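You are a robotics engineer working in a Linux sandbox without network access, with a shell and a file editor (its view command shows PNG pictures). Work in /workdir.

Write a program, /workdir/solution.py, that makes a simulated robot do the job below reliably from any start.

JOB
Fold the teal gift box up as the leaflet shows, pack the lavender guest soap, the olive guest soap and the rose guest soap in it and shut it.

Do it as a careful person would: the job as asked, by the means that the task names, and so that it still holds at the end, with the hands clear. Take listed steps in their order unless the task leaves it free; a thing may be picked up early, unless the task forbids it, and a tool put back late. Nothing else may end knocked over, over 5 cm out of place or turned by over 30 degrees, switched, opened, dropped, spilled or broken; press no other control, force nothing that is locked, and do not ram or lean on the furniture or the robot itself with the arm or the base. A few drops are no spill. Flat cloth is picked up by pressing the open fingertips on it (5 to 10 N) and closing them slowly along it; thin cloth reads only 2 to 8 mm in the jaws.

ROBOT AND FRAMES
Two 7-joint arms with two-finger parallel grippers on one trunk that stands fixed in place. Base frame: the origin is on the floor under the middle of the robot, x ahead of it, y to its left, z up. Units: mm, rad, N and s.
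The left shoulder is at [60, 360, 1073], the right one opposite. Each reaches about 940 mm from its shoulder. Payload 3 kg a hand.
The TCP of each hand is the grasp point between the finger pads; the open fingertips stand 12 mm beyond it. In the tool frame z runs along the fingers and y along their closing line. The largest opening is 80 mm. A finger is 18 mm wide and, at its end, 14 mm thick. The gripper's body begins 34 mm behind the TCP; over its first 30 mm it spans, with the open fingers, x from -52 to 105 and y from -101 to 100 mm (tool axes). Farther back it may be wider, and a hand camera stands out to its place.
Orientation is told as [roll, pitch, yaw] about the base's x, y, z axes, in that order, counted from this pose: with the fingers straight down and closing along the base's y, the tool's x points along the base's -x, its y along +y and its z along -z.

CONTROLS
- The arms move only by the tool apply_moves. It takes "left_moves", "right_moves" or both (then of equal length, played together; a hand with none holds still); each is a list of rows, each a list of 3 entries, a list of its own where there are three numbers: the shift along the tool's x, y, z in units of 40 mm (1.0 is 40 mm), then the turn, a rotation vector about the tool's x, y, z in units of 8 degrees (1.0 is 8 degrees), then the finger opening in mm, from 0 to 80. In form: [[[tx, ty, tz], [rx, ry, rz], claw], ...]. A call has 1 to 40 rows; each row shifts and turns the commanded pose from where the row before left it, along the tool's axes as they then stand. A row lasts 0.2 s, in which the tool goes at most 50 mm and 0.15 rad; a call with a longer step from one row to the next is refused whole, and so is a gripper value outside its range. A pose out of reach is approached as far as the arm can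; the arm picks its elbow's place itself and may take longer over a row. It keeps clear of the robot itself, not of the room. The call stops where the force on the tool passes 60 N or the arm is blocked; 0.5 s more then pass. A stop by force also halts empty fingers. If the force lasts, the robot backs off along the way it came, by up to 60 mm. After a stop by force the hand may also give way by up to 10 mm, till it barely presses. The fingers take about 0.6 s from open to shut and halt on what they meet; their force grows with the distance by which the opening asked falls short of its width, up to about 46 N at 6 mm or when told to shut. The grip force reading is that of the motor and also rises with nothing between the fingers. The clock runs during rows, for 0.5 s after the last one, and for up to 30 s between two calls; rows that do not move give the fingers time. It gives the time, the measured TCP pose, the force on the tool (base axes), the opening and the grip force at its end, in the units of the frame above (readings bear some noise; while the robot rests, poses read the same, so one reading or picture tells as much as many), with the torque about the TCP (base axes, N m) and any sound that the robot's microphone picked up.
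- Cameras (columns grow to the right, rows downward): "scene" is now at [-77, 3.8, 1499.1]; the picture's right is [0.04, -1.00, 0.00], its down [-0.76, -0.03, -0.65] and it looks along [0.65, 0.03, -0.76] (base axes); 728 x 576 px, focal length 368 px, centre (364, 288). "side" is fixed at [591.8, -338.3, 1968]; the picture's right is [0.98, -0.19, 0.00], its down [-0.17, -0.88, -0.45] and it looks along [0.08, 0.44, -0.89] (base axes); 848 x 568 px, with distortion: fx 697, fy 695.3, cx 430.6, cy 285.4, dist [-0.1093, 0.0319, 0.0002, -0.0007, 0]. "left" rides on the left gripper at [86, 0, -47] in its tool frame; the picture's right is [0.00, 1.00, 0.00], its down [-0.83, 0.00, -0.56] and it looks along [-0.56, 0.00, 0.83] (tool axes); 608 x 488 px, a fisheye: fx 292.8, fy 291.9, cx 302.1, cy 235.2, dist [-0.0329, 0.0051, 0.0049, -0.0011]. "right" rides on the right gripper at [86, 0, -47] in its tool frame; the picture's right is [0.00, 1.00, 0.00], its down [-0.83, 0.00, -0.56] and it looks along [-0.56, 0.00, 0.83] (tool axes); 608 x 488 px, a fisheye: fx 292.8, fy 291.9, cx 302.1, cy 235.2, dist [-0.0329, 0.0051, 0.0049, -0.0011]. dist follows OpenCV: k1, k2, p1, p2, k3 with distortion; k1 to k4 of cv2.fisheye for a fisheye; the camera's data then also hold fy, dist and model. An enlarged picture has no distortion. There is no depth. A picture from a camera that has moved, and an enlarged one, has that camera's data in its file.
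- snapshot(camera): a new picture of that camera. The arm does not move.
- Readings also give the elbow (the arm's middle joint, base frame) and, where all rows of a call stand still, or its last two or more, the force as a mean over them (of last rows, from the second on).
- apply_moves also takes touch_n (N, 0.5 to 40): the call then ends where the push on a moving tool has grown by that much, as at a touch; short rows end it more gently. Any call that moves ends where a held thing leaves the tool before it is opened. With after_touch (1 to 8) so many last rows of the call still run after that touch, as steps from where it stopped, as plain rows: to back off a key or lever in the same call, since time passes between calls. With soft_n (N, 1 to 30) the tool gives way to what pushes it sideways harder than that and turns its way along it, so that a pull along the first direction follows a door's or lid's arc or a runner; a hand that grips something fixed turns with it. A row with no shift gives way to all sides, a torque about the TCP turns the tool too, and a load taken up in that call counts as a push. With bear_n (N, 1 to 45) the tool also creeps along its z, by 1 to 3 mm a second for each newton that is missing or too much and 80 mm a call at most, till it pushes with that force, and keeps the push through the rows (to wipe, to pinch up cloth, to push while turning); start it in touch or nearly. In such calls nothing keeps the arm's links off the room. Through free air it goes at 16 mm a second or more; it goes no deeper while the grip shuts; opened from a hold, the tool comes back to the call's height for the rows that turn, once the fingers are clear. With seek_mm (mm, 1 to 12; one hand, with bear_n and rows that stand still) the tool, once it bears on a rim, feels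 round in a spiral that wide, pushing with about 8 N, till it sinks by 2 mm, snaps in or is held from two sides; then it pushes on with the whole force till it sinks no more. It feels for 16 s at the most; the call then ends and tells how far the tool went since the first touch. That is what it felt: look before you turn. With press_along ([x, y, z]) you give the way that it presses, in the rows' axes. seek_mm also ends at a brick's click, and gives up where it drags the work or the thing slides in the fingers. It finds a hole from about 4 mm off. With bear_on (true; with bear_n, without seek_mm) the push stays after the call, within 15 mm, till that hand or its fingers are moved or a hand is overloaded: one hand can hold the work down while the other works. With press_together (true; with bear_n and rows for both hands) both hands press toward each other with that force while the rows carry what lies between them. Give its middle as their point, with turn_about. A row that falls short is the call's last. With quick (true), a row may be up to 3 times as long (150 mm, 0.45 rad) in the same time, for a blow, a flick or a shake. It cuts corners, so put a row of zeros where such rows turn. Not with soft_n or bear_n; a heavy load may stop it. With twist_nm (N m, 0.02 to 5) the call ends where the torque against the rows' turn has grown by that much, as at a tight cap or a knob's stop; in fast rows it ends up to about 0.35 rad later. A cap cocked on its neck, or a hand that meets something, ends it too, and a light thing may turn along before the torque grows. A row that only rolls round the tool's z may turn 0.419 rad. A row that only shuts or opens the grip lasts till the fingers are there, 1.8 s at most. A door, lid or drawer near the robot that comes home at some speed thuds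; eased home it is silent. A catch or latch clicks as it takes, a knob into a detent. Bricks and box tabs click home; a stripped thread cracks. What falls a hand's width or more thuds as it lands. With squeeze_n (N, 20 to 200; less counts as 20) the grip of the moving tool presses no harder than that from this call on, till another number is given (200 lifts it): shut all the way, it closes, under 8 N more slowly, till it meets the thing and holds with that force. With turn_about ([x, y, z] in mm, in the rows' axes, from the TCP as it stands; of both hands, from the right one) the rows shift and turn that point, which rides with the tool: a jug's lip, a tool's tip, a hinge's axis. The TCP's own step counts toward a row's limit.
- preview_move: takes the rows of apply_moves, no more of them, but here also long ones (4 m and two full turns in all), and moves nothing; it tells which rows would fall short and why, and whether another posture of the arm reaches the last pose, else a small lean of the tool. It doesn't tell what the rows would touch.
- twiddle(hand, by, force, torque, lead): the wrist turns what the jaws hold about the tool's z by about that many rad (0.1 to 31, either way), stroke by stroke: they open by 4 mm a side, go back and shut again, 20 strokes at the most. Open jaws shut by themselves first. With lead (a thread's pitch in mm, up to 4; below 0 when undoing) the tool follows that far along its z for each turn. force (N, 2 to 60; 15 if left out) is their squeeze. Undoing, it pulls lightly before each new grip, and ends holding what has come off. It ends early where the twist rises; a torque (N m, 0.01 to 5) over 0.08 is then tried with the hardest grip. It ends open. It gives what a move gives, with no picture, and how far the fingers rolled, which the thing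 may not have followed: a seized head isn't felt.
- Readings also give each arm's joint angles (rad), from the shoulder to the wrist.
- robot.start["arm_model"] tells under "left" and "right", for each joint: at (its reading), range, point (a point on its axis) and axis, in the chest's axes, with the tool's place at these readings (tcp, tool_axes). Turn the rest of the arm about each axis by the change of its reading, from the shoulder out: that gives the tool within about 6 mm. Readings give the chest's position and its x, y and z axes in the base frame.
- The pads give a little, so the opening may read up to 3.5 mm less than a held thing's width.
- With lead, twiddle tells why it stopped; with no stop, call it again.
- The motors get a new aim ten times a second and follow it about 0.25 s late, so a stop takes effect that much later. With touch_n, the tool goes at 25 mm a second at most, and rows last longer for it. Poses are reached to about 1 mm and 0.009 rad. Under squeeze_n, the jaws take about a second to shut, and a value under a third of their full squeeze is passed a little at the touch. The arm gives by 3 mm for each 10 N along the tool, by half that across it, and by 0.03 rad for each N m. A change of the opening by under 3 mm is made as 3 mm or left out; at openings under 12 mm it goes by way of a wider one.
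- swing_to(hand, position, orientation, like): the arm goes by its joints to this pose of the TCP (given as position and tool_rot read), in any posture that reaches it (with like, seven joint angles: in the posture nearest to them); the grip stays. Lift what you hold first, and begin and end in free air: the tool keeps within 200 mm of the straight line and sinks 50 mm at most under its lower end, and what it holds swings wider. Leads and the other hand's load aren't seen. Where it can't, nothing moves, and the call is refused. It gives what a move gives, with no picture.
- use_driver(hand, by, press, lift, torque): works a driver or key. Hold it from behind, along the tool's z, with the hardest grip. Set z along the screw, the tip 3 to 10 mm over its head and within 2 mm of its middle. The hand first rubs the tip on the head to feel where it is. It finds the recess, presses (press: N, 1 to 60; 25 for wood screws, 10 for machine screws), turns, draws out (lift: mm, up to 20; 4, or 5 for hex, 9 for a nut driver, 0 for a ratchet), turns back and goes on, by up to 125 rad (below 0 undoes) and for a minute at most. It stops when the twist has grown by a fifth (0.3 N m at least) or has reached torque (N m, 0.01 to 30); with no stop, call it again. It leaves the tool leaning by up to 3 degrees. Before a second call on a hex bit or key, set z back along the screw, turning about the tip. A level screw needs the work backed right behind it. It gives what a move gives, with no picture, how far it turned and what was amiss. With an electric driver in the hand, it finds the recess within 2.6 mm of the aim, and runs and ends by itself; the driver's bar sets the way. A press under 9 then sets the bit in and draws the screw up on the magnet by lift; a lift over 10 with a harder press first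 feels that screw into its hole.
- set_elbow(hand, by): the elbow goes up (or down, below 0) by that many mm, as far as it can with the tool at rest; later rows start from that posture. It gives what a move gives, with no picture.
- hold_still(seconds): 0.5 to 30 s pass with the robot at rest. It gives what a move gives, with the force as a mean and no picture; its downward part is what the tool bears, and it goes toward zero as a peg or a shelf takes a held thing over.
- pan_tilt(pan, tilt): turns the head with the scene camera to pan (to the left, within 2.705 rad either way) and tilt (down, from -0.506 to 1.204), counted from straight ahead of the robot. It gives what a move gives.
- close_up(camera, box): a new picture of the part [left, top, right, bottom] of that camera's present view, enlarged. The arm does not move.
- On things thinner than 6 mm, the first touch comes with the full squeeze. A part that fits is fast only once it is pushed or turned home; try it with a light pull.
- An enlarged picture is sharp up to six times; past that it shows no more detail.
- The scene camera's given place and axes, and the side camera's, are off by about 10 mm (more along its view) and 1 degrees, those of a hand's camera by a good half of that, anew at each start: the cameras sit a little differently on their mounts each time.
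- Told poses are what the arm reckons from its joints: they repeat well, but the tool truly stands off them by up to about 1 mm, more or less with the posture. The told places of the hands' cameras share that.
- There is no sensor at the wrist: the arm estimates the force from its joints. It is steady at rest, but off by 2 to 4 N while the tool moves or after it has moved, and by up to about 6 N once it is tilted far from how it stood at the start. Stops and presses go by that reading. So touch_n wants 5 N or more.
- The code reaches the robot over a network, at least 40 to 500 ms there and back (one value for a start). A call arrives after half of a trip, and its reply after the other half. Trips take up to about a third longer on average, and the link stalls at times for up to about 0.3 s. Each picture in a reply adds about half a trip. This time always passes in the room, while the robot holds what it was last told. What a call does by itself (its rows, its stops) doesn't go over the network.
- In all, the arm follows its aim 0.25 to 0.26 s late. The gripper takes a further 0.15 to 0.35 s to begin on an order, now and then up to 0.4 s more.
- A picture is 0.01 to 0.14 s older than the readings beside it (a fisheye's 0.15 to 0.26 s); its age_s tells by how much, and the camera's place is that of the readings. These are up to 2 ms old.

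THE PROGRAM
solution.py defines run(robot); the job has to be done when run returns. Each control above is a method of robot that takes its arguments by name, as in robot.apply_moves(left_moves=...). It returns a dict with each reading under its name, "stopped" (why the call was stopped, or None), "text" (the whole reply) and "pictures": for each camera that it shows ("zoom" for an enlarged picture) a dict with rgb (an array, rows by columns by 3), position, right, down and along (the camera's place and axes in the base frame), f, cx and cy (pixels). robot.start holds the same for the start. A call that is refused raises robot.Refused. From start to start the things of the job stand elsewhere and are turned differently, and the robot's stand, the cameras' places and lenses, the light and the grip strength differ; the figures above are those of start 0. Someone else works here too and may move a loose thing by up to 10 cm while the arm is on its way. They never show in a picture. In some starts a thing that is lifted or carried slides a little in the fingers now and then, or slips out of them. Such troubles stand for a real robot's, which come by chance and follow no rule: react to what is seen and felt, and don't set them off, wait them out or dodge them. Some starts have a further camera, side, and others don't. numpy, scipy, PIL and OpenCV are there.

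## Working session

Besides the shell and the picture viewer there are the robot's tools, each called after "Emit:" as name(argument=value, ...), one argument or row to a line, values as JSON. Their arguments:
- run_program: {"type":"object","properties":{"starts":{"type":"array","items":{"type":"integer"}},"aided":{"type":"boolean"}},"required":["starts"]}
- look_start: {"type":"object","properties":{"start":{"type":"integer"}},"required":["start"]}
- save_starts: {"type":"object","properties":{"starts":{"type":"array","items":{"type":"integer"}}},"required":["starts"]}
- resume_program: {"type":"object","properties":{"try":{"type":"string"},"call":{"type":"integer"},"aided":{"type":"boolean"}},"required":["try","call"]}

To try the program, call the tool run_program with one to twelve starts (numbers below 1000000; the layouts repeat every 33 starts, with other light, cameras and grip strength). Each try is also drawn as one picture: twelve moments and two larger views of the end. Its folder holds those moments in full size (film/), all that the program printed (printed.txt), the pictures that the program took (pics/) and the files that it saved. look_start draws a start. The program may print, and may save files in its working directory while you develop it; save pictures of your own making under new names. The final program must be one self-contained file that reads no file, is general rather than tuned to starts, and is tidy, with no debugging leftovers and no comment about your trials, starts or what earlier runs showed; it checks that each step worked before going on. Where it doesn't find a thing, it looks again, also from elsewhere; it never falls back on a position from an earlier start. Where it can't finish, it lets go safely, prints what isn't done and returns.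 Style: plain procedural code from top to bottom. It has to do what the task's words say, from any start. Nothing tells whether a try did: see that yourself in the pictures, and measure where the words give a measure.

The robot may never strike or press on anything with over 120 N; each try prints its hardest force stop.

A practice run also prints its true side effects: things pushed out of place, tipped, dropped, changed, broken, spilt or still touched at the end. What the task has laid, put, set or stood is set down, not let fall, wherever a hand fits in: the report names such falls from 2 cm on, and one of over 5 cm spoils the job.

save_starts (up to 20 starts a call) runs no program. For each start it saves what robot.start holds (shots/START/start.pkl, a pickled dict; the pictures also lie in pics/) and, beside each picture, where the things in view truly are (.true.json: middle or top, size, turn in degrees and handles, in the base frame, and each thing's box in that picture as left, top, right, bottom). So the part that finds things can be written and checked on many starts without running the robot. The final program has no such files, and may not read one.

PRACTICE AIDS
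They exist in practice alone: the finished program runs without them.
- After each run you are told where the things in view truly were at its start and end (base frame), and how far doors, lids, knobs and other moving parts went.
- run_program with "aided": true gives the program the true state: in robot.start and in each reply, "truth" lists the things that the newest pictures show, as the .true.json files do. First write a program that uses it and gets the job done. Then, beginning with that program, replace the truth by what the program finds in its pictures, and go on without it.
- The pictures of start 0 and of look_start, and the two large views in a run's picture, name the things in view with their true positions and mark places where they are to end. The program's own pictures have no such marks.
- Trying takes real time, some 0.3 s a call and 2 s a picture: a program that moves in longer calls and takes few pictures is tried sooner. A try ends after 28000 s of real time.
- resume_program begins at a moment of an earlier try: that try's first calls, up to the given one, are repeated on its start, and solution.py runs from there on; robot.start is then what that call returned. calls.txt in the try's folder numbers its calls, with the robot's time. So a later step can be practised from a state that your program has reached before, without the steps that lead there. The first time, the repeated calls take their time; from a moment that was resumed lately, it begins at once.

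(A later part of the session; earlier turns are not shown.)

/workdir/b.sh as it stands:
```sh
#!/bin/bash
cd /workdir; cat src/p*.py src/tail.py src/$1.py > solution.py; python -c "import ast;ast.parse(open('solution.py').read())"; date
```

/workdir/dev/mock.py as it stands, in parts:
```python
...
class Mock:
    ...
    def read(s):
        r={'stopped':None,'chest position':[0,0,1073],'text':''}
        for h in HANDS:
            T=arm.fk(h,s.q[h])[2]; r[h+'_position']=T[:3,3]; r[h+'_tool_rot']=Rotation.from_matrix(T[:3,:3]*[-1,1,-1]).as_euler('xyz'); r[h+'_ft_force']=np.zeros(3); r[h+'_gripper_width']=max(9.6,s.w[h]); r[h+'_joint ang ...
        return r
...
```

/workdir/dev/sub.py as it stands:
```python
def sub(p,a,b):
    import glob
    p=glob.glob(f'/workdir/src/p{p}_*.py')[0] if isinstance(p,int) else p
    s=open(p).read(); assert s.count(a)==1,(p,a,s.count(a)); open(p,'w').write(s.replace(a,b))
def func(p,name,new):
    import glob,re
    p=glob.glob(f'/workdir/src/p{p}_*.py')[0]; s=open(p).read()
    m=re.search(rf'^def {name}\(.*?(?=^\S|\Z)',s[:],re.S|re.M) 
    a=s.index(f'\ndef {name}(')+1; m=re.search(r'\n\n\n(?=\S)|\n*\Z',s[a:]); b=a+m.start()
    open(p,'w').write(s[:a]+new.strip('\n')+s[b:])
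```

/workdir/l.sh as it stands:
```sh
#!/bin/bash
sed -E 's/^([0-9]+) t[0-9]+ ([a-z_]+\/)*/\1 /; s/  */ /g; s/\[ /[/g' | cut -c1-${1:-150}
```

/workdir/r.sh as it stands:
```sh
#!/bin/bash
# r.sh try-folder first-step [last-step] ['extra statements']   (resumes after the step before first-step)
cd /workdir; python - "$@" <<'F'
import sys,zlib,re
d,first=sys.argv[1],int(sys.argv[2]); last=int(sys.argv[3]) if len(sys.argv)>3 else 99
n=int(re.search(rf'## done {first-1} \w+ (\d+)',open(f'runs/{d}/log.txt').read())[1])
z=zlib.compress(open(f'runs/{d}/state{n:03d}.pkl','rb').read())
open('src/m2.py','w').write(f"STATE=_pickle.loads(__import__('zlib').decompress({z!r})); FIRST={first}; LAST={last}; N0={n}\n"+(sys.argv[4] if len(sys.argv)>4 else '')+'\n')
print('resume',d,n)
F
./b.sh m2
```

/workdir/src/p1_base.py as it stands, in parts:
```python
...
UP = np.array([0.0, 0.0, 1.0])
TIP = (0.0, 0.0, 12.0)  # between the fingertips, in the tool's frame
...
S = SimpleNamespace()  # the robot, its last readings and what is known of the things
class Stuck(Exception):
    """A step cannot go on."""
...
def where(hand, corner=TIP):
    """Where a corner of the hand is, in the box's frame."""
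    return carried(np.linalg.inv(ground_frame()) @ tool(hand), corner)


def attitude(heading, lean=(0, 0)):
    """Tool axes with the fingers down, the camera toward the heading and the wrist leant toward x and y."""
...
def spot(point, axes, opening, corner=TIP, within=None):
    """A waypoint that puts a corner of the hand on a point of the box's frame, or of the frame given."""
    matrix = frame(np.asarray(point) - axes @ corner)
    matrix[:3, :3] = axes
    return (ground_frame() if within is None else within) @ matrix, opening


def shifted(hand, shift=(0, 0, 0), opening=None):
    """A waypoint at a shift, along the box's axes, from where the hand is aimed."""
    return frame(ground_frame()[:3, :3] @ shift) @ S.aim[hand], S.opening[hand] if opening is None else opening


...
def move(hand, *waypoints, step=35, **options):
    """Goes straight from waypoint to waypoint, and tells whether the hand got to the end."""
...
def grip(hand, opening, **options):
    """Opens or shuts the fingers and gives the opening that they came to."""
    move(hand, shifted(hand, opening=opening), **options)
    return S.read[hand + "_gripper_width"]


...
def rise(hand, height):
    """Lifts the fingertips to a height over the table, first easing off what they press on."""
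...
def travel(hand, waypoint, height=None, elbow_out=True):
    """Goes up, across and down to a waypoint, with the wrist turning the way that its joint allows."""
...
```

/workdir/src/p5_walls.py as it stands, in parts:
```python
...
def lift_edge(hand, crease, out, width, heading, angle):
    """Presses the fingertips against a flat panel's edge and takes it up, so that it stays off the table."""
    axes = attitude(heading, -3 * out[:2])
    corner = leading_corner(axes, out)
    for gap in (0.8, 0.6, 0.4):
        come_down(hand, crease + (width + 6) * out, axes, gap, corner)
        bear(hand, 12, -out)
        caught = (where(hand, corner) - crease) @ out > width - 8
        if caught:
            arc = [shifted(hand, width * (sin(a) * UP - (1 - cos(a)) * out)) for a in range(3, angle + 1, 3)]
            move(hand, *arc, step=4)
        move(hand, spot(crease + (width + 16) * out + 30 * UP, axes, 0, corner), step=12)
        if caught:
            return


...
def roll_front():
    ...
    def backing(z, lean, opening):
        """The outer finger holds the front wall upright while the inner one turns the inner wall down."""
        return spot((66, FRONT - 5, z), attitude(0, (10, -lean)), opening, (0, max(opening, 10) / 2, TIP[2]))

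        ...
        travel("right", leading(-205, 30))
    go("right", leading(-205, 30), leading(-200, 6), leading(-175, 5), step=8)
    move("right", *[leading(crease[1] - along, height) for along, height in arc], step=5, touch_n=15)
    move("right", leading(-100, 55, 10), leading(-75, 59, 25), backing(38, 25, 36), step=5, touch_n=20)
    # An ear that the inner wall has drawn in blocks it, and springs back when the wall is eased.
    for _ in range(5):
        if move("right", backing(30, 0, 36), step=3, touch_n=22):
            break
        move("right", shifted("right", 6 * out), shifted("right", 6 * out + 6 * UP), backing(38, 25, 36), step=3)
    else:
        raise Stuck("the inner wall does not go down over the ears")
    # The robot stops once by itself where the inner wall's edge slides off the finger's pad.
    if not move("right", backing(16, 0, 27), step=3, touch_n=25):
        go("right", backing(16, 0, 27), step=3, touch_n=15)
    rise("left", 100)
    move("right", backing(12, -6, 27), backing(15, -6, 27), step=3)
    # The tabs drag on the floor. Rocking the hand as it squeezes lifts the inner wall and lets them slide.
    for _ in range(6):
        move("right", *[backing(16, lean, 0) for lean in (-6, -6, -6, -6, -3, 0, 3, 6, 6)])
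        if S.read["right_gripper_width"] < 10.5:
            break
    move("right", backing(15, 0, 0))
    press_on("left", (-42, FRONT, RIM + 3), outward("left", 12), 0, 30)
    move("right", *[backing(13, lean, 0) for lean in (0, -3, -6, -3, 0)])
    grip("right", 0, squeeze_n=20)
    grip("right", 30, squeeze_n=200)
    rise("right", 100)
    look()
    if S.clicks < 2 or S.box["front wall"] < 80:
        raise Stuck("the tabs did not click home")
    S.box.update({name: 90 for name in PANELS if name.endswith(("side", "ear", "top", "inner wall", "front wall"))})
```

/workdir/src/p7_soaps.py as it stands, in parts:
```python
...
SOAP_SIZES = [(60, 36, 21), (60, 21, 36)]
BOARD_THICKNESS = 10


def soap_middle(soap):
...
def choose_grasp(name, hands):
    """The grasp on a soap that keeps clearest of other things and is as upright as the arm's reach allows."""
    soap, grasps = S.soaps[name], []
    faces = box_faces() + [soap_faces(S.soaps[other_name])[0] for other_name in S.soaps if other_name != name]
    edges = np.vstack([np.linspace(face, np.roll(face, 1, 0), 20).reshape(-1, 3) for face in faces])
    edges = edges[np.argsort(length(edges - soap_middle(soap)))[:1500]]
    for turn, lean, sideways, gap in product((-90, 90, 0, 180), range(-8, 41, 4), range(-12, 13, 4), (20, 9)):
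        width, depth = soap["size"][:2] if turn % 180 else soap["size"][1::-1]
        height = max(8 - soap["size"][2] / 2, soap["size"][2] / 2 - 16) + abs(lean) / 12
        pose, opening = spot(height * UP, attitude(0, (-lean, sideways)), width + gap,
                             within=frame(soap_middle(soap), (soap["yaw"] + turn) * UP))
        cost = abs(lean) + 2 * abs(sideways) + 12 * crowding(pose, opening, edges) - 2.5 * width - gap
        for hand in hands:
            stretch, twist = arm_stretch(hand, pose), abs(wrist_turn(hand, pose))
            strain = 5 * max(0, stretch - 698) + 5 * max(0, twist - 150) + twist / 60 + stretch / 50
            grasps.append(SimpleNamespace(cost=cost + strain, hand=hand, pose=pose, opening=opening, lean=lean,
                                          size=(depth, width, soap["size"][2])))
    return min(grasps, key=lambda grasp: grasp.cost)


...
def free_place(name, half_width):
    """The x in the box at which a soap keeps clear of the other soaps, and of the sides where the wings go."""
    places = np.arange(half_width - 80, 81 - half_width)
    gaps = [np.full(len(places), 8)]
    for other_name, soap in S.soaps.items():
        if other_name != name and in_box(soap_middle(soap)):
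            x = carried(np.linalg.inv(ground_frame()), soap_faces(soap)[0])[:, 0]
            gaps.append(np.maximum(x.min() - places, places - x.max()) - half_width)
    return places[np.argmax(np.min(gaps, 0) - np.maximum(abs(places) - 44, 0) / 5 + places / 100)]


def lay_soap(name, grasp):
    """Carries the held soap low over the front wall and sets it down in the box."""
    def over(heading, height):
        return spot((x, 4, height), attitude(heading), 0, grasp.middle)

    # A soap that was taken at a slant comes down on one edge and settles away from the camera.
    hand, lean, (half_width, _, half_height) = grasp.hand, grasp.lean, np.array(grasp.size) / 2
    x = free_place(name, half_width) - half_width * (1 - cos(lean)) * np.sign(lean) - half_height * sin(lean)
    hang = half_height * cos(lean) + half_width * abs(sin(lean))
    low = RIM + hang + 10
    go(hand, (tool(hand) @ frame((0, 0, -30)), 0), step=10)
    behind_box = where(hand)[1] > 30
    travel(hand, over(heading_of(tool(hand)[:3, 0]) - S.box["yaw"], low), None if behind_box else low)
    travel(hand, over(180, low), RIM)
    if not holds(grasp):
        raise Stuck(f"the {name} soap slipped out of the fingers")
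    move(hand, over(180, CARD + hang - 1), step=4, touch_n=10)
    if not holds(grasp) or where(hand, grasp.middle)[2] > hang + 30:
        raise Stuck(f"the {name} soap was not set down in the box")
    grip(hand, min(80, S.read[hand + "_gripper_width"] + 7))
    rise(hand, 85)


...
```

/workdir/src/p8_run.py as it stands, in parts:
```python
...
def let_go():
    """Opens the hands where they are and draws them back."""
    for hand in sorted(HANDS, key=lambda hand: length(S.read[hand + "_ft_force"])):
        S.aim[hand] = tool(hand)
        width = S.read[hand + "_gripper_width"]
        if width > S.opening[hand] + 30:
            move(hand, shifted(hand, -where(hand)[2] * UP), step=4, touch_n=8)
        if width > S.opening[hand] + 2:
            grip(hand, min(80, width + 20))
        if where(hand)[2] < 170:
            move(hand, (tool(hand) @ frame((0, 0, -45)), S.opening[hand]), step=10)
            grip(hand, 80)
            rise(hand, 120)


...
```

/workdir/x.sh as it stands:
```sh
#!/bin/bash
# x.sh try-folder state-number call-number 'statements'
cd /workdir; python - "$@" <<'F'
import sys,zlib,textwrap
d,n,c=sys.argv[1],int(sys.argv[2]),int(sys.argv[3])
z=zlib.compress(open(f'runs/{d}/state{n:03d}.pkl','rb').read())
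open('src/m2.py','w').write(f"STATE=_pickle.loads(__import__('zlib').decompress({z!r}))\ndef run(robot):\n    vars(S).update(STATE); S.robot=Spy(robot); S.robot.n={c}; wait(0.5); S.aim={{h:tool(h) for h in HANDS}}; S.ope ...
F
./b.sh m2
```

```bash
cd /workdir && ls runs | tail -8; awk '/## done 14/{f=1} f' runs/046_start47/log.txt | ./l.sh 170 | head -70
```

```text
045_start0
045_start3
045_start47
045_start7
046_start0
046_start17
046_start3
046_start47
## done 14 bring_tray 347 t818
348 close_up
## soap lavender scene none
349 close_up
## soap lavender scene none
350 close_up
## soap lavender scene none
351 close_up
## soap lavender scene [564. -360. 761.] 36 err [2. 0.1 -0.1] 1.0
352 close_up
## soap rose scene [700. -313. 761.] 36 err [2.2 -0.2 -0.1] -0.4
353 close_up
## soap olive scene none
354 close_up
## soap olive scene none
355 close_up
## soap olive scene [632. -337. 761.] 36 err [2.3 -1.2 -0.1] 0.5
356 close_up
## soap lavender scene [564. -360. 761.] 36 err [2. 0. -0.1] 1.1
357 travel R [-153.1 -305. 294.1] F [-3 3 0] g80.0
358 swing swing right [0.1 -0. -0. 2.4 0. 0.8 -0.4]
359 travel R [-17.6 -341.5 108.3] F [0 1 0] g80.0
360 snapshot
## soap lavender right [564. -360. 761.] 36 err [1.8 0.2 -0.4] 0.5
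361 travel R [-17.6 -342.2 87.7] F [0 1 1] g80.0
362 take_soap R [-18.2 -341.5 62.5] F [0 3 1] g80.0
363 take_soap R [-18.1 -341.4 17.8] F [2 1 1] g80.0
364 grip R [-18.1 -341.7 17.9] F [0 1 1] g59.1
365 lay_soap R [-18.6 -341.9 47.6] F [-1 3 0] g59.1 lave=(562,-361,791,-68,0)
366 rise R [-18.5 -341.8 72.2] F [0 1 -1] g59.1 lave=(562,-361,815,-68,0)
367 travel R [43. 4.9 67.5] F [0 0 -1] g59.1 lave=(652,-21,810,-68,0)
368 travel R [44.4 3.5 68.7] F [0 1 -1] g59.1 lave=(653,-22,812,-94,1)
369 lay_soap R [44.6 3.5 11.6] F [-1 0 2] g59.1 lave=(653,-22,755,-95,1)
370 grip R [44.5 3.8 11.4] F [-1 1 3] g65.4 RBE=83 BW=30 box=(609,-22,742,-5,0)
371 rise R [44.5 2.7 83.6] F [-1 1 -1] g65.5 box=(609,-23,814,-5,0) lave=(653,-24,826,-95,0)
372 rise R [43. 3. 218.1] F [-1 2 -1] g65.5 box=(609,-22,949,-5,0) lave=(652,-24,961,-95,0)
373 /look/box_is_seen/box_is_seen/park/swing swing right [0.4 -0.3 0. 2.4 0. 1. 0.4] box=(424,-182,1033,0,0) lave=(467,-179,1046,-90,0)
374 travel R [-242.4 -279.3 357.3] F [0 0 -3] g65.5 box=(304,-285,1087,0,4) lave=(346,-282,1101,-90,4)
375 close_up
## look 0.00/0.00 tip-0 375 t859 [609. -21. -5.] err [305.5 263.3 -345.1 -4.6] BW=42/30 LW=93/101
376 close_up
## look 0.00/0.00 tip-0 376 t859 [609. -21. -5.] err [305.5 263.3 -345.1 -4.6] LS=90/89 RS=90/89 LFE=90/90 RFE=90/90 LBE=90/86 RBE=90/83 FW=90/89 WT=90/87 IW=90/92 BW=42/
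377 snapshot
378 travel R [-190.9 -253.7 307. ] F [-1 2 2] g80.0 HEARD thud, thud, thud box=(40,-258,39,-74,23) lave=(50,-302,34,-132,23)
379 swing swing right [0.3 -0.2 0. 2.6 0. 0.8 -0. ]
380 travel R [-113.8 -215.2 230. ] F [-1 0 0] g80.0
381 snapshot
382 swing swing right [0.3 -0.6 0. 2.7 0. 1.1 0.3]
383 travel R [-242.7 -279.9 358.4] F [-1 2 1] g80.0
384 travel L [-195.7 329.9 276.8] F [1 -1 -2] g79.4
385 swing swing left [0.4 0.1 0. 2.2 -0. 0.9 -0. ]
386 travel L [-43.6 107.3 229.7] F [0 1 -2] g79.4
387 snapshot
388 swing swing left [-1.9 1. 2.1 2.6 -0.8 1.3 0.8]
389 travel L [-300. 478.3 307.5] F [-2 2 -1] g79.4
390 travel L [-230. 432.5 276.3] F [-2 2 -3] g79.4
391 swing swing left [-0. -0.2 0. 2.5 -0. 0.8 -0. ] lave=(51,-304,33,-132,23)
392 travel L [-124.3 363.6 229.8] F [-1 2 -1] g79.4
393 snapshot
394 swing swing left [-2.2 1. 2.1 2.6 -0.8 1.3 0.5]
395 travel L [-299.3 477.1 307.5] F [-1 1 -2] g79.4
## PRINT pack_soap: the box is not to be seen as it should be
396 close_up
## look 0.00/0.00 tip-0 396 t906 [609. -21. -5.] err [569.5 238.3 702.9 70.4] LS=90/89 RS=90/89 LFE=90/90 RFE=90/90 LBE=90/86 RBE=90/83 FW=90/89 WT=90/87 IW=90/92 BW=42/3
397 close_up
## look 0.00/0.00 tip-0 397 t906 [609. -21. -5.] err [569.5 238.3 702.9 70.4] LS=90/89 RS=90/89 LFE=90/90 RFE=90/90 LBE=90/86 RBE=90/83 FW=90/89 WT=90/87 IW=90/92 BW=42/3
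398 snapshot
399 travel R [-191. -253.8 307.1] F [-1 2 1] g80.0
400 swing swing right [0.3 -0.2 -0. 2.6 -0. 0.8 0. ]
401 travel R [-113.4 -215. 229.8] F [0 0 2] g80.0
```

```bash
cd /workdir && for s in 0 3 17; do echo == $s; awk '/## done 18/{f=1} f' runs/046_start$s/log.txt | ./l.sh 170 | head -34; done
```

```text
== 0
## done 18 check_soaps 592 t1335
593 travel R [-172.5 -252.8 282.6] F [-1 0 0] g50.2
594 swing swing right [-0.1 0.5 0.7 2. 0.4 0.6 -1.5]
595 travel R [-0.3 -64.3 54.5] F [0 -2 0] g50.2
596 touch_down R [0.2 -65. 49. ] F [0 -2 1] g50.2 touch
597 bear R [1.5 -64.5 48.8] F [0 0 15] g50.2 lave=(613,150,756,-80,0)
598 travel L [-98.9 321.3 251.5] F [0 1 1] g0.0 oliv=(571,142,756,101,0)
599 swing swing left [-1.8 0.7 1.5 2.5 -0.1 0.7 -0. ]
600 travel L [-0.4 231.4 49.2] F [2 2 0] g0.0
601 tuck_flap L [0.6 89.8 108.4] F [2 4 0] g39.7 BW=88 LID=5
602 tuck_flap L [0.3 34.8 58.5] F [1 4 0] g79.7 LBE=90 BW=90 LID=62
603 tuck_flap R [0.2 -68.5 51.1] F [0 -2 1] g50.2
604 tuck_flap R [-0.5 -63.7 95.8] F [-1 -1 1] g50.2
605 tuck_flap L [0.8 28.6 43.4] F [3 7 7] g80.0 R [0.7 -55.6 56.7] F [0 -7 2] g50.2 BW=86 LID=80 FL=110 box=(571,131,744,9,0) lave=(614,143,756,-80,0) oliv=(572,136,756,1
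606 tuck_flap R [-0.5 -113.4 86.4] F [0 -1 0] g50.2 FL=93 box=(571,129,744,9,0) lave=(614,141,756,-80,0) oliv=(571,133,756,101,0) rose=(531,125,756,100,0)
607 rise R [-0.5 -113.5 193. ] F [0 -2 0] g50.2
608 swing swing right [0.5 -0.3 0. 2.5 -0. 1. 0.5]
609 travel R [-286.6 -375.3 354.9] F [0 0 0] g50.2 box=(572,127,744,9,0) lave=(615,139,756,-80,0) rose=(532,123,756,100,0)
610 tuck_flap L [-0.4 25. 33.6] F [2 2 1] g79.7 touch LID=87 FL=91
611 tuck_flap L [-0.5 44.1 72.9] F [3 1 -1] g79.7 LBE=88 BW=73 LID=58 FL=63 box=(574,111,744,9,0) lave=(617,123,756,-80,0) oliv=(575,116,756,100,0) rose=(535,107,756,100,
612 rise L [-0.8 44.5 109.7] F [2 2 -2] g79.7 BW=56 LID=53 box=(577,81,744,9,0) lave=(621,93,756,-81,0) oliv=(578,85,756,100,0) rose=(538,77,756,100,0)
613 travel L [0.5 -35. 81.8] F [1 3 3] g59.5 BW=45 LID=71 box=(555,12,744,9,0) lave=(599,25,756,-80,0) oliv=(557,17,756,101,0) rose=(516,8,756,100,0)
614 shut_lid L [0.2 -34.9 53.9] F [2 3 6] g59.5 LBE=119 RBE=119 BW=8 LID=108 LW=114 RW=114 FL=66 box=(558,-2,744,9,0) lave=(603,5,756,-81,0) oliv=(559,3,756,101,0) rose=(
615 wait
616 rise L [-0.3 -34.9 118.8] F [0 3 -4] g59.5 LBE=87 RBE=89 BW=30 LID=68 LW=100 RW=100 FL=63 lave=(602,3,756,-81,0) rose=(518,-9,756,101,0)
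617 wait
618 /look/box_is_seen/box_is_seen/park/swing swing left [-1.9 1. 2. 2.6 -0.9 1.2 0.8] LID=62
619 travel L [-162.9 374.5 306. ] F [1 2 -2] g59.5
620 close_up
## look 0.03/0.13 tip-0 620 t1415 [570. 135. 9.] err [11.7 138. 0.2 -0.1] BW=90/30 LID=90/62 FL=90/63
621 close_up
## look 0.04/0.22 tip-0 621 t1415 [570. 135. 9.] err [11.7 138. 0.2 -0.1] LS=90/89 RS=90/89 LFE=90/90 RFE=90/90 LBE=90/87 RBE=90/89 FW=90/89 WT=90/90 IW=90/89 BW=90/30 LI
622 snapshot
623 travel R [-230. -362.4 304.7] F [0 -1 0] g80.0
== 3
## done 18 check_soaps 415 t994
416 travel R [-118.6 -165.2 271.6] F [-2 2 0] g50.3
417 swing swing right [-1. 0.3 1.3 2.4 0.5 0.4 -1.7]
418 travel R [-0.2 -66. 55.6] F [-4 0 2] g50.3
419 touch_down R [0.1 -66. 47.4] F [-3 -1 3] g50.3 touch
420 bear R [0.1 -65.7 47.1] F [-6 -1 16] g50.4
421 travel L [-151.3 415.3 242.4] F [-1 -1 0] g0.0
422 swing swing left [-1.2 0.7 1.3 2.4 -0.1 0.6 0.1] BW=28
423 travel L [-0.3 237.2 31.2] F [0 1 -1] g0.0 FL=68
424 tuck_flap L [0.5 89.3 109.2] F [0 1 1] g40.1 RBE=89 BW=88 LID=5 FL=66
425 tuck_flap L [-0. 34.7 57.4] F [0 3 0] g79.6 LBE=90 BW=90 LID=63
426 tuck_flap R [0.6 -68.9 52.8] F [-4 1 0] g50.3
427 tuck_flap R [-0.5 -64.2 95.2] F [-2 0 4] g50.3
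428 tuck_flap L [2.2 29.8 46.3] F [-2 9 12] g80.0 R [-0.2 -54.3 56.8] F [-4 -5 1] g50.3 LID=73 FL=114 box=(561,-70,750,-4,0) lave=(605,-67,762,86,0) oliv=(561,-67,762,86,
429 tuck_flap R [0.2 -113.9 86.9] F [-4 1 1] g50.3 BW=88 LID=78 FL=96 box=(559,-73,750,-5,0) lave=(603,-70,762,86,0) oliv=(559,-70,762,85,0) rose=(515,-67,762,85,0)
430 rise R [0.5 -113.9 176.2] F [-5 1 -1] g50.3
431 swing swing right [0.3 -0.5 0. 2.6 0. 1. 0.3] BW=86 LID=80 FL=93 box=(559,-75,750,-5,0) lave=(603,-72,762,86,0) oliv=(559,-72,762,85,0) rose=(515,-69,762,85,0)
432 travel R [-198. -227.3 350.6] F [-4 1 -1] g50.3
433 tuck_flap L [0.5 24.5 33.8] F [-3 3 10] g79.6 LID=87 FL=91
434 tuck_flap L [0. 43.3 69.6] F [0 0 -1] g79.8
435 rise L [0.4 43.4 110.2] F [1 0 -2] g79.8
436 travel L [-0.1 -36. 81.2] F [0 -1 0] g59.8
437 shut_lid L [-0.3 -34.4 52. ] F [-1 -3 3] g59.9 LID=92 RW=99 FL=87
438 wait
439 rise L [-0.2 -34.2 119.9] F [-1 1 -2] g59.8
440 wait
441 /look/box_is_seen/box_is_seen/park/swing swing left [-1.6 1. 1.9 2.6 -0.9 1.2 1. ]
442 travel L [-250.9 530.2 301.5] F [0 -1 0] g59.8
443 close_up
## look 0.90/0.73 tip-0 443 t1080 [560. -72. -5.] err [0.3 2.2 -0.4 0.4] BW=90/87 LID=90/93 FL=65/87
## done 19 shut_lid 443 t1080
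## PRINT The box is folded, packed and shut.
== 17
## done 18 check_soaps 449 t896
450 travel R [-149.8 -250.8 285.5] F [0 0 -1] g50.3
451 swing swing right [-0.2 0.4 0.8 2.2 0.5 0.5 -1.6]
452 travel R [-0.5 -65.5 55.4] F [-1 0 -1] g50.3
453 touch_down R [0.3 -66.1 48. ] F [0 0 0] g50.3 touch
454 bear R [0.4 -65.8 47.6] F [-2 -3 14] g50.3 BW=30
455 travel L [-52.9 320.4 254.9] F [1 0 1] g0.0
456 swing swing left [-2.1 0.7 1.7 2.7 -0.1 0.6 -0. ]
457 travel L [0.6 233.9 43.1] F [0 -1 1] g0.0
458 tuck_flap L [0.2 89.6 109.9] F [2 1 2] g39.6 RBE=89 BW=88 LID=5
459 tuck_flap L [-0.8 34.8 57.9] F [0 0 3] g79.9 LBE=90 BW=90 LID=62
460 tuck_flap R [0.1 -69. 51.3] F [-1 0 -1] g50.3
461 tuck_flap R [-0.1 -64.3 95. ] F [1 0 0] g50.3
462 tuck_flap L [1.5 32.1 44.3] F [1 10 10] g79.9 R [0.5 -54.5 56.4] F [1 -4 -2] g50.3 LID=74 FL=110
463 tuck_flap R [0.2 -112.7 86.8] F [1 0 -1] g50.3 LID=76 FL=98 box=(511,130,736,12,0) lave=(553,145,748,-78,0) oliv=(510,134,748,-78,0) rose=(468,126,748,-78,0)
464 rise R [0.5 -113.9 187.2] F [0 1 -1] g50.3
465 swing swing right [0.5 -0.4 -0. 2.5 0. 1. 0.5]
466 travel R [-250.4 -369.7 364. ] F [0 0 0] g50.3
467 tuck_flap L [0.5 25.7 34.4] F [0 0 0] g79.9 touch BW=87 LID=87 FL=91 box=(512,127,736,12,0) lave=(554,142,748,-78,0) oliv=(511,131,748,-78,0) rose=(468,123,748,-78,0)
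468 tuck_flap L [0.3 45.5 74.4] F [0 0 1] g79.9
469 rise L [0.3 45.7 109.4] F [2 -2 1] g79.9
470 travel L [0.4 -35.3 82.3] F [0 -1 1] g59.9
471 shut_lid L [-0.4 -35.8 52.9] F [0 -1 4] g59.9 LID=92 FL=88
472 wait
473 rise L [-0.8 -35.5 118.9] F [0 0 1] g59.9
474 wait
475 /look/box_is_seen/box_is_seen/park/swing swing left [-1.9 1. 2. 2.7 -0.9 1.2 0.8]
476 travel L [-86.9 371.7 313.7] F [-1 0 0] g59.9
477 close_up
## look 0.88/0.89 tip-0 477 t967 [513. 130. 12.] err [1. 3.3 -0.3 0. ] BW=90/87 LID=90/92 FL=70/87
## done 19 shut_lid 477 t967
## PRINT The box is folded, packed and shut.
```

```bash
cd /workdir && ./x.sh 046_start0 592 609 'S.opening["left"]=80
def along(angle): return np.array([0, cos(angle), sin(angle)])
def bl(angle,lean,r=80,shift=(0,0,0)):
    return spot(LID_CREASE + r*along(angle) + CARD/2*along(angle-90)+shift, attitude(180,(0,lean)), 80, (0,-40-FINGER_THICKNESS,TIP[2]))
for a,l in ((168,35),(173,30),(177,27),(180,25),(182,25)):
    move("left", bl(a,l), step=4, touch_n=15)
wait(3)
for k in range(1,6):
    move("left", bl(182,25,shift=(0,3*k,5*k)), step=3)
wait(3); wait(10)
'
```

```text
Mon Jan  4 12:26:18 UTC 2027
```

Emit:
resume_program(
  try="046_start0",
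  call=609,
  aided=true,
)

```text
start 0: the program ran to its end; ended at 1421 s after 14 calls; force stops 1, the hardest at 64 N; side effects: gift box lid is still touched; picture: runs/047_start0/film.png
truly, at the start (base frame, mm): teal gift box middle [627.0, 318.0, 744.0], turned -25.0 degrees; lavender guest soap middle [842.0, -42.0, 763.0], turned 80.0 degrees; teal gift box inside top [628.0, 320.0, 746.0], turned -25.0 degrees; olive guest soap middle [772.0, -26.0, 763.0], turned 77.0 degrees; rose guest soap middle [702.0, -10.0, 763.0], turned 74.0 degrees; teal gift box left front ear middle [480.0, 291.0, 744.0], turned to -0.0 degrees (shut 90.0, open 0.0); teal gift box left side middle [518.0, 370.0, 744.0], turned to 0.0 degrees (shut 90.0, open 0.0); teal gift box front wall middle [590.0, 241.0, 744.0], turned to -0.0 degrees (shut 90.0, open 0.0); teal gift box wall top middle [578.0, 216.0, 744.0], turned to -0.0 degrees (shut 90.0, open 0.0); teal gift box inner wall middle [567.0, 192.0, 744.0], turned to -0.0 degrees (shut 90.0, open 0.0); teal gift box left back ear middle [555.0, 447.0, 744.0], turned to 0.0 degrees (shut 90.0, open 0.0); teal gift box back wall middle [664.0, 396.0, 744.0], turned to -0.0 degrees (shut 90.0, open 0.0); teal gift box right front ear middle [698.0, 188.0, 744.0], turned to -0.0 degrees (shut 90.0, open 0.0); teal gift box right side middle [736.0, 267.0, 744.0], turned to 0.0 degrees (shut 90.0, open 0.0); teal gift box left lid wing middle [600.0, 518.0, 744.0], turned to 0.0 degrees (shut 90.0, open 0.0); teal gift box lid middle [698.0, 469.0, 744.0], turned to -0.0 degrees (shut 90.0, open 0.0)
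truly, at the end (base frame, mm): teal gift box middle [578.0, 134.0, 744.0], turned 7.0 degrees; lavender guest soap middle [651.0, 153.0, 756.0], turned -83.0 degrees; teal gift box inside top [577.0, 136.0, 746.0], turned 7.0 degrees; olive guest soap middle [614.0, 151.0, 756.0], turned 98.0 degrees; rose guest soap middle [579.0, 142.0, 756.0], turned 98.0 degrees; teal gift box back wall middle [570.0, 197.0, 768.0], turned to 85.9 degrees (shut 90.0, open 0.0); teal gift box lid middle [576.0, 144.0, 807.0], turned to 78.6 degrees (shut 90.0, open 0.0); teal gift box left back ear middle [501.0, 183.0, 768.0], turned to 89.3 degrees (shut 90.0, open 0.0); teal gift box right back ear middle [639.0, 201.0, 768.0], turned to 89.3 degrees (shut 90.0, open 0.0); teal gift box left lid wing middle [489.0, 126.0, 791.0], turned to 99.7 degrees (shut 90.0, open 0.0); teal gift box left side middle [481.0, 122.0, 768.0], turned to 89.2 degrees (shut 90.0, open 0.0); teal gift box right lid wing middle [665.0, 148.0, 791.0], turned to 100.3 degrees (shut 90.0, open 0.0); teal gift box wall top middle [585.0, 76.0, 792.0], turned to 89.2 degrees (shut 90.0, open 0.0); teal gift box inner wall middle [584.0, 80.0, 769.0], turned to 89.9 degrees (shut 90.0, open 0.0); teal gift box lid flap middle [585.0, 73.0, 813.0], turned to 43.3 degrees (shut 90.0, open 0.0); teal gift box front wall middle [585.0, 72.0, 768.0], turned to 89.4 degrees (shut 90.0, open 0.0)
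truly, parts that move: teal gift box left front ear turns from 90 (shut) to 0 (open) degrees: -0 at the start, -1.7 to 125.9 on the way, 89.6 at the end; teal gift box left side turns from 90 (shut) to 0 (open) degrees: 0 at the start, 0 to 135.2 on the way, 89.2 at the end; teal gift box front wall turns from 90 (shut) to 0 (open) degrees: -0 at the start, -0.2 to 94.2 on the way, 89.4 at the end; teal gift box wall top turns from 90 (shut) to 0 (open) degrees: -0 at the start, -2.8 to 112.2 on the way, 89.2 at the end; teal gift box inner wall turns from 90 (shut) to 0 (open) degrees: -0 at the start, -2.3 to 107.3 on the way, 89.9 at the end; teal gift box left back ear turns from 90 (shut) to 0 (open) degrees: 0 at the start, -1.7 to 148.9 on the way, 89.3 at the end; teal gift box back wall turns from 90 (shut) to 0 (open) degrees: -0 at the start, -0.7 to 90.6 on the way, 85.9 at the end; teal gift box right front ear turns from 90 (shut) to 0 (open) degrees: -0 at the start, -1.7 to 149.7 on the way, 89.6 at the end
```

```bash
cd /workdir && cat runs/047_start0/log.txt | ./l.sh 190
```

```text
610 wait LS=89 LBE=90 RBE=90 FW=89 WT=89 IW=90 BW=90 LID=61 LW=100 RW=99 FL=50 box=(580,133,744,9,0) lave=(655,154,756,-81,0) oliv=(619,149,756,99,0) rose=(583,139,756,101,0)
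611 L [1.6 26.9 41.7] F [1 2 14] g80.0 LID=75 box=(581,126,744,9,0) lave=(656,146,756,-81,0) oliv=(620,142,756,99,0) rose=(584,132,756,100,0)
612 L [2.3 28.1 43.7] F [1 2 4] g80.0 touch
613 L [3.8 27.5 44.9] F [3 3 4] g80.0 touch box=(583,124,744,8,0) lave=(658,144,756,-82,0) oliv=(622,140,756,98,0) rose=(586,130,756,99,0)
614 L [4.2 27.7 46. ] F [2 3 3] g80.0 touch lave=(659,142,756,-82,0)
615 L [4.1 26.9 46.4] F [1 2 3] g80.0 touch oliv=(622,138,756,97,0) rose=(587,128,756,99,0)
616 wait
617 L [2.5 32.8 36.2] F [3 2 17] g80.0 LID=86 RW=137 FL=21 box=(581,130,744,7,0) lave=(654,149,756,-83,0) oliv=(618,147,756,98,0) rose=(583,138,756,98,0)
618 L [0.8 35.9 37.5] F [2 0 5] g80.0 FL=27 box=(579,132,744,7,0) lave=(652,151,756,-83,0) oliv=(615,149,756,98,0) rose=(580,140,756,98,0)
619 L [0.5 39.2 40.1] F [0 -1 -1] g79.7 RW=131 FL=43 box=(578,134,744,7,0) lave=(651,153,756,-83,0) oliv=(615,151,756,98,0) rose=(580,142,756,98,0)
620 L [-0.4 42.6 46.6] F [1 1 0] g79.7 BW=86 LID=81 RW=114
621 L [-0.5 44.2 49.7] F [0 2 -2] g79.7 LID=79 RW=102
622 wait RW=100
623 wait
```

View /workdir/runs/047_start0/film.png

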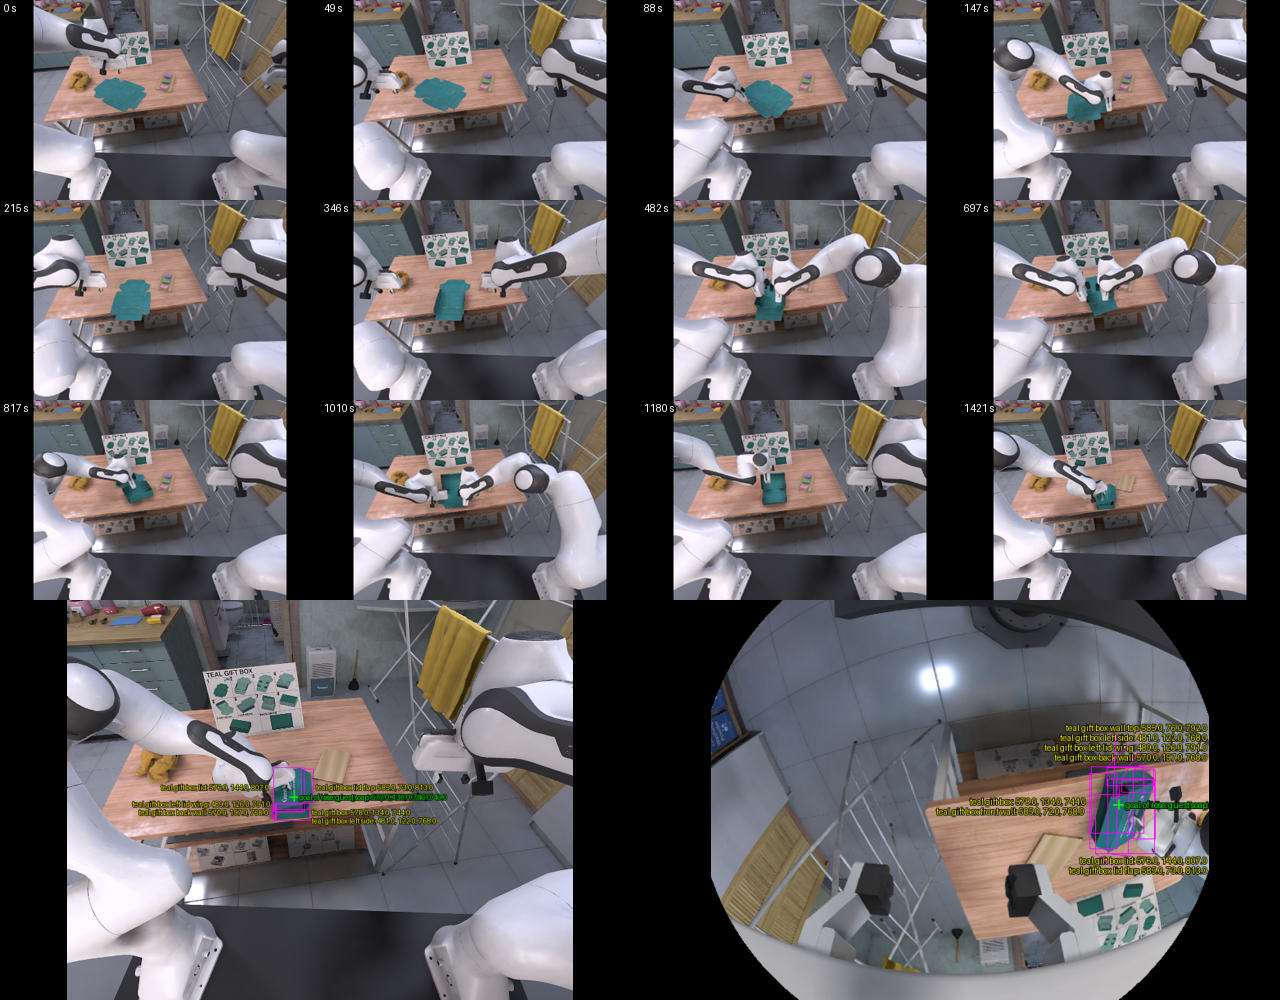

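```bash
cd /workdir && awk '/## done 6/{f=1} /## done 7/{f=0} f' runs/046_start0/log.txt | grep -v swing | ./l.sh 150 | head -64; grep -h -B1 -A1 'lay_soap/grip' runs/046_start{0,3,17}/log.txt | grep grip | ./l.sh 120
```

```text
## done 6 fold_ears 213 t492
214 travel L [-150.5 -74.8 225.8] F [-2 2 -1] g80.0
216 travel L [-8.2 97.9 11.7] F [-1 2 -1] g80.0
217 touch_down L [-7.9 98.1 5.2] F [-1 0 1] g80.0 touch
218 bear L [-7.7 99.7 4.6] F [-1 -4 26] g80.0 box=(547,240,744,-89,0)
219 travel R [330.8 -200.1 256.2] F [1 -1 0] g0.0
221 travel R [52.4 -184. 7.6] F [0 1 1] g0.0
222 come_down R [52.5 -183.6 -3.3] F [-1 0 -1] g0.0
223 come_down R [52.6 -183.6 2.4] F [0 1 1] g0.0
224 bear R [53.3 -165.1 1.9] F [0 1 0] g0.0 RFE=83 WT=-2 IW=-2 box=(549,241,744,-89,0)
225 lift_edge R [53.4 -193.6 30.8] F [0 0 0] g0.0 RFE=68
226 rise R [52.8 -193.5 107.8] F [1 0 0] g0.0
227 travel R [53. -183.9 6.6] F [0 0 0] g0.0
228 come_down R [53.7 -184.4 -3.8] F [1 1 -1] g0.0
229 come_down R [52.9 -183.9 1.6] F [0 1 -1] g0.0
230 bear R [52.5 -152.6 1.9] F [1 0 1] g0.0 RFE=97
231 lift_edge R [53.2 -194.3 30.3] F [1 0 -1] g0.0 RFE=68
232 rise R [53.4 -193.9 106.9] F [0 -1 -1] g0.0
233 travel R [52.6 -184. 8.1] F [1 1 0] g0.0
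234 come_down R [53.1 -182.8 -2.6] F [0 1 1] g0.0
235 come_down R [52.8 -183.6 1.5] F [1 1 0] g0.0
236 bear R [52.8 -153.4 1.8] F [0 -2 1] g0.0 RFE=97
237 lift_edge R [53. -193.2 30. ] F [1 1 0] g0.0 RFE=68
238 roll_front R [65.6 -206.3 5.1] F [0 0 0] g35.8
239 roll_front R [66.1 -150.8 48.1] F [0 -2 0] g35.8
240 roll_front R [64.8 -46.1 45.7] F [-1 1 1] g36.2 RFE=130
241 roll_front R [63. -42. 42.1] F [-3 1 20] g36.2 RS=92 RFE=147 box=(546,239,744,-89,0)
242 roll_front R [69. -50.2 33.5] F [1 0 0] g35.8 RS=73 RFE=138 box=(548,239,744,-89,0)
243 roll_front R [66. -45. 29.9] F [-1 0 1] g35.8 RFE=146
244 roll_front R [65.9 -48.6 17.4] F [0 1 2] g27.2 RFE=148
245 rise L [-8.3 97.4 12.1] F [0 1 -3] g80.0 RFE=86 box=(580,208,744,-76,0)
246 rise L [-8.1 97.5 100.3] F [-1 1 -1] g80.0
247 roll_front R [66.3 -49.4 12. ] F [0 0 1] g26.9
248 roll_front R [65.2 -58. 16.5] F [1 1 1] g0.0
249 roll_front R [67.1 -58.2 14.8] F [1 0 0] g0.0
250 rise L [-9. 97.6 107.1] F [-1 2 -1] g80.0
251 travel L [-41.4 -58.3 63.4] F [-2 1 1] g0.0
252 touch_down L [-40.9 -57.7 50.6] F [-2 2 1] g0.0 touch LS=78 box=(580,211,744,-76,0)
253 bear L [-40.5 -56.1 45.8] F [0 2 26] g0.0 LS=92 LFE=63 box=(580,222,744,-76,0)
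254 roll_front R [66.7 -57.3 13.5] F [0 1 0] g0.0
255 grip R [66.3 -57.8 13.5] F [1 1 0] g0.0
256 grip R [66. -57.9 13.6] F [0 0 0] g30.1
257 rise R [66.5 -58.4 98.9] F [1 0 0] g30.1
258 rise L [-41.7 -57.8 54.6] F [0 2 -2] g0.0 LS=80 box=(578,224,744,-76,0)
259 rise L [-41.8 -58. 127.3] F [-3 1 -2] g0.0
260 rise R [66. -58. 126.7] F [1 1 0] g30.1
262 travel L [-241.7 -189.6 305.6] F [-1 2 -1] g0.0
264 travel R [516.8 -210.7 354.7] F [0 0 0] g30.1
265 close_up
## look 0.12/0.95 265 t602 [577. 224. -76.] err [-0.6 0.1 0.2 0.3] LFE=75/63 RFE=75/85 FW=0/0 WT=0/-1 IW=0/-2
## PRINT roll_front: the tabs did not click home
266 close_up
## look 0.96/0.96 266 t602 [577. 224. -76.] err [-1. -0. 0.2 0.3] LFE=75/63 RFE=75/85
267 travel L [-186.3 -54.4 225.8] F [-1 0 -1] g79.7
269 travel L [-8.2 97.5 12.3] F [-2 2 -1] g79.7
270 touch_down L [-8.2 98.9 5.1] F [-1 0 1] g79.7 touch
271 bear L [-7.4 99.6 4.6] F [-3 -1 24] g80.0
272 travel R [279.4 -282.4 255.7] F [1 -1 0] g0.0
274 travel R [53.1 -183.8 7.6] F [1 1 0] g0.0
275 come_down R [53.4 -183. -3.9] F [1 1 0] g0.0
276 come_down R [52.6 -183.3 2.3] F [1 0 0] g0.0
277 bear R [52.6 -155.5 2.8] F [0 0 1] g0.0 RFE=97
278 lift_edge R [53.1 -194. 30.1] F [0 1 0] g0.0 RFE=85
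279 rise R [53.8 -194.2 106.6] F [-1 0 0] g0.0
541 grip R [38. 4.5 21.5] F [0 -1 0] g66.2 lave=(616,152,756,-79,0)
562 grip R [-4.2 4.2 12. ] F [0 0 -1] g66.2 box=(579,137,744,11,0) lave=(616,150,756,-78,0) oliv=(574,142,756,101,0)
583 grip L [-47.1 4. 10.4] F [3 2 0] g65.3 LBE=83 BW=28
361 grip R [44.2 4.8 11.5] F [-4 2 0] g66.3 RBE=81 BW=24
383 grip R [0.1 4.2 14.4] F [-4 3 0] g66.1 BW=26 box=(560,-64,750,-5,0) lave=(604,-61,762,86,0) oliv=(560,-61,762,85,0)
405 grip R [-44.3 3.9 10.6] F [-3 0 1] g66.3 LBE=82 box=(559,-66,750,-4,0) lave=(604,-63,762,86,0) oliv=(560,-63,762,86,
393 grip R [44. 3.9 9.8] F [0 0 0] g66.6 RBE=81 BW=24
416 grip R [0. 3.8 9.9] F [1 0 0] g66.6 box=(510,135,736,12,0) lave=(553,149,748,-78,0) oliv=(510,138,748,-78,0)
440 grip R [-43.8 6.2 12.5] F [1 0 0] g66.6 LBE=83 RBE=83
```

```bash
cd /workdir && python - <<'F'
exec(open('dev/sub.py').read())
func(5,'come_down','''
def come_down(hand, point, axes, gap, corner=TIP, droop=0):
    """Lowers the shut fingers beside the card till they are just clear of the table, and gives that height."""
    travel(hand, spot(point + 7 * UP, axes, 0, corner))
    beyond_table = move(hand, shifted(hand, -11 * UP), step=1, touch_n=5)
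    table = 0.6 - droop if beyond_table else where(hand, corner)[2]
    if table > 2.8:
        raise Stuck("the fingers came down on something")
    move(hand, spot(point + (table + gap) * UP, axes, 0, corner))
    return table + gap
''')
sub(5,'''    for gap in (0.8, 0.6, 0.4):
        come_down(hand, crease + (width + 6) * out, axes, gap, corner)''','''    for gap, droop in ((0.8, 0), (0.6, 4), (0.4, 6)):
        come_down(hand, crease + (width + 6) * out, axes, gap, corner, droop)''')
sub(5,'''        if caught:
            return
''','''        if caught:
            return
    raise Stuck("the fingers did not catch the card's edge")
''')
sub(5,'''        move("right", shifted("right", 6 * out), shifted("right", 6 * out + 6 * UP), backing(38, 25, 36), step=3)
''','''        move("right", shifted("right", 6 * out), shifted("right", 6 * out + 6 * UP), step=3)
        move("right", backing(38, 25, 36), step=3, touch_n=20)
''')
sub(5,'''        if S.read["right_gripper_width"] < 10.5:
            break
''','''        if S.read["right_gripper_width"] < 10.5:
            break
    if S.read["right_gripper_width"] < 5:
        raise Stuck("the fingers did not get the front wall")
''')
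sub(7,'''        pose, opening = spot(height * UP, attitude(0, (-lean, sideways)), width + gap,
''','''        aside = np.clip(places[depth] - np.clip(places[depth], -BETWEEN_EARS, BETWEEN_EARS), 6 - depth / 2, depth / 2 - 6)
        pose, opening = spot((aside, 0, height), attitude(0, (-lean, sideways)), width + gap,
''')
sub(7,'''    for turn, lean, sideways, gap in product(''','''    places = {depth: free_place(name, depth / 2) for depth in soap["size"][:2]}
    for turn, lean, sideways, gap in product(''')
sub(7,'''BOARD_THICKNESS = 10
''','''BOARD_THICKNESS = 10
BETWEEN_EARS = 30  # farther from the box's middle, opening fingers would wedge against a back ear
''')
sub(7,'np.full(len(places), 8)','np.full(len(places), 6)')
sub(7,'abs(places) - 44','abs(places) - 42')
sub(7,'spot((x, 4, height)','spot((x, 7, height)')
sub(7,'''    grip(hand, min(80, S.read[hand + "_gripper_width"] + 7))
    rise(hand, 85)
''','''    width = S.read[hand + "_gripper_width"]
    grip(hand, min(80, width + 6))
    move(hand, shifted(hand, 20 * UP), step=5)
    if grip(hand, width - 14) > width - 8:
        raise Stuck("the box came up with the fingers")
    rise(hand, 85)
''')
F
./r.sh 046_start47 15 18 '_ps=pack_soap
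def pack_soap(n):
    if not S.soaps: look()
    _ps(n)'
```

```text
resume 046_start47 347
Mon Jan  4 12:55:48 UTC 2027
```

Emit:
resume_program(
  try="046_start47",
  call=347,
  aided=true,
)

```text
start 47: the program ran to its end; ended at 953 s after 86 calls; force stops 0; side effects: none; picture: runs/048_start47/film.png
truly, at the start (base frame, mm): teal gift box middle [600.0, -25.0, 742.0], turned -34.0 degrees; lavender guest soap middle [562.0, -360.0, 761.0], turned -68.0 degrees; teal gift box inside top [601.0, -23.0, 744.0], turned -34.0 degrees; olive guest soap middle [630.0, -336.0, 761.0], turned -71.0 degrees; rose guest soap middle [698.0, -313.0, 761.0], turned -74.0 degrees; teal gift box back wall middle [648.0, 47.0, 742.0], turned to -0.0 degrees (shut 90.0, open 0.0); teal gift box left side middle [500.0, 42.0, 742.0], turned to 0.0 degrees (shut 90.0, open 0.0); teal gift box left back ear middle [547.0, 113.0, 742.0], turned to 0.0 degrees (shut 90.0, open 0.0); teal gift box front wall middle [553.0, -96.0, 742.0], turned to -0.0 degrees (shut 90.0, open 0.0); teal gift box left front ear middle [452.0, -31.0, 742.0], turned to -0.0 degrees (shut 90.0, open 0.0); teal gift box lid middle [692.0, 114.0, 742.0], turned to -0.0 degrees (shut 90.0, open 0.0); teal gift box wall top middle [538.0, -119.0, 742.0], turned to -0.0 degrees (shut 90.0, open 0.0); teal gift box right side middle [701.0, -91.0, 742.0], turned to 0.0 degrees (shut 90.0, open 0.0); teal gift box left lid wing middle [603.0, 177.0, 742.0], turned to 0.0 degrees (shut 90.0, open 0.0); teal gift box right back ear middle [748.0, -20.0, 742.0], turned to 0.0 degrees (shut 90.0, open 0.0); teal gift box inner wall middle [523.0, -141.0, 742.0], turned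 to -0.0 degrees (shut 90.0, open 0.0)
truly, at the end (base frame, mm): teal gift box middle [611.0, -21.0, 742.0], turned -4.0 degrees; lavender guest soap middle [654.0, -14.0, 754.0], turned -94.0 degrees; teal gift box inside top [611.0, -19.0, 744.0], turned -4.0 degrees; olive guest soap middle [612.0, -17.0, 754.0], turned -95.0 degrees; rose guest soap middle [571.0, -13.0, 754.0], turned -95.0 degrees; hand towel middle [512.0, -666.0, 1173.0], its own corners [[393.0, -646.0, 1045.0], [626.0, -698.0, 1047.0], [628.0, -675.0, 1055.0], [398.0, -636.0, 1057.0]], 6% lying open; teal gift box left front ear middle [539.0, -74.0, 767.0], turned to 89.6 degrees (shut 90.0, open 0.0)
truly, parts that move: teal gift box back wall turns from 90 (shut) to 0 (open) degrees: -0 at the start, -0.5 to 90.5 on the way, 40.1 at the end; teal gift box left side turns from 90 (shut) to 0 (open) degrees: 0 at the start, 0 to 133.6 on the way, 89.2 at the end; teal gift box left back ear turns from 90 (shut) to 0 (open) degrees: 0 at the start, 0 to 150.5 on the way, 87.2 at the end; teal gift box front wall turns from 90 (shut) to 0 (open) degrees: -0 at the start, -0 to 91.3 on the way, 89.4 at the end; teal gift box left front ear turns from 90 (shut) to 0 (open) degrees: -0 at the start, -0 to 129.2 on the way, 89.6 at the end; teal gift box lid turns from 90 (shut) to 0 (open) degrees: -0 at the start, -0.3 to 0.6 on the way, -0.2 at the end; teal gift box wall top turns from 90 (shut) to 0 (open) degrees: -0 at the start, -0 to 98.4 on the way, 86.5 at the end; teal gift box right side turns from 90 (shut) to 0 (open) degrees: 0 at the start, 0 to 135.2 on the way, 89.2 at the end
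The box is folded, packed and shut.
```

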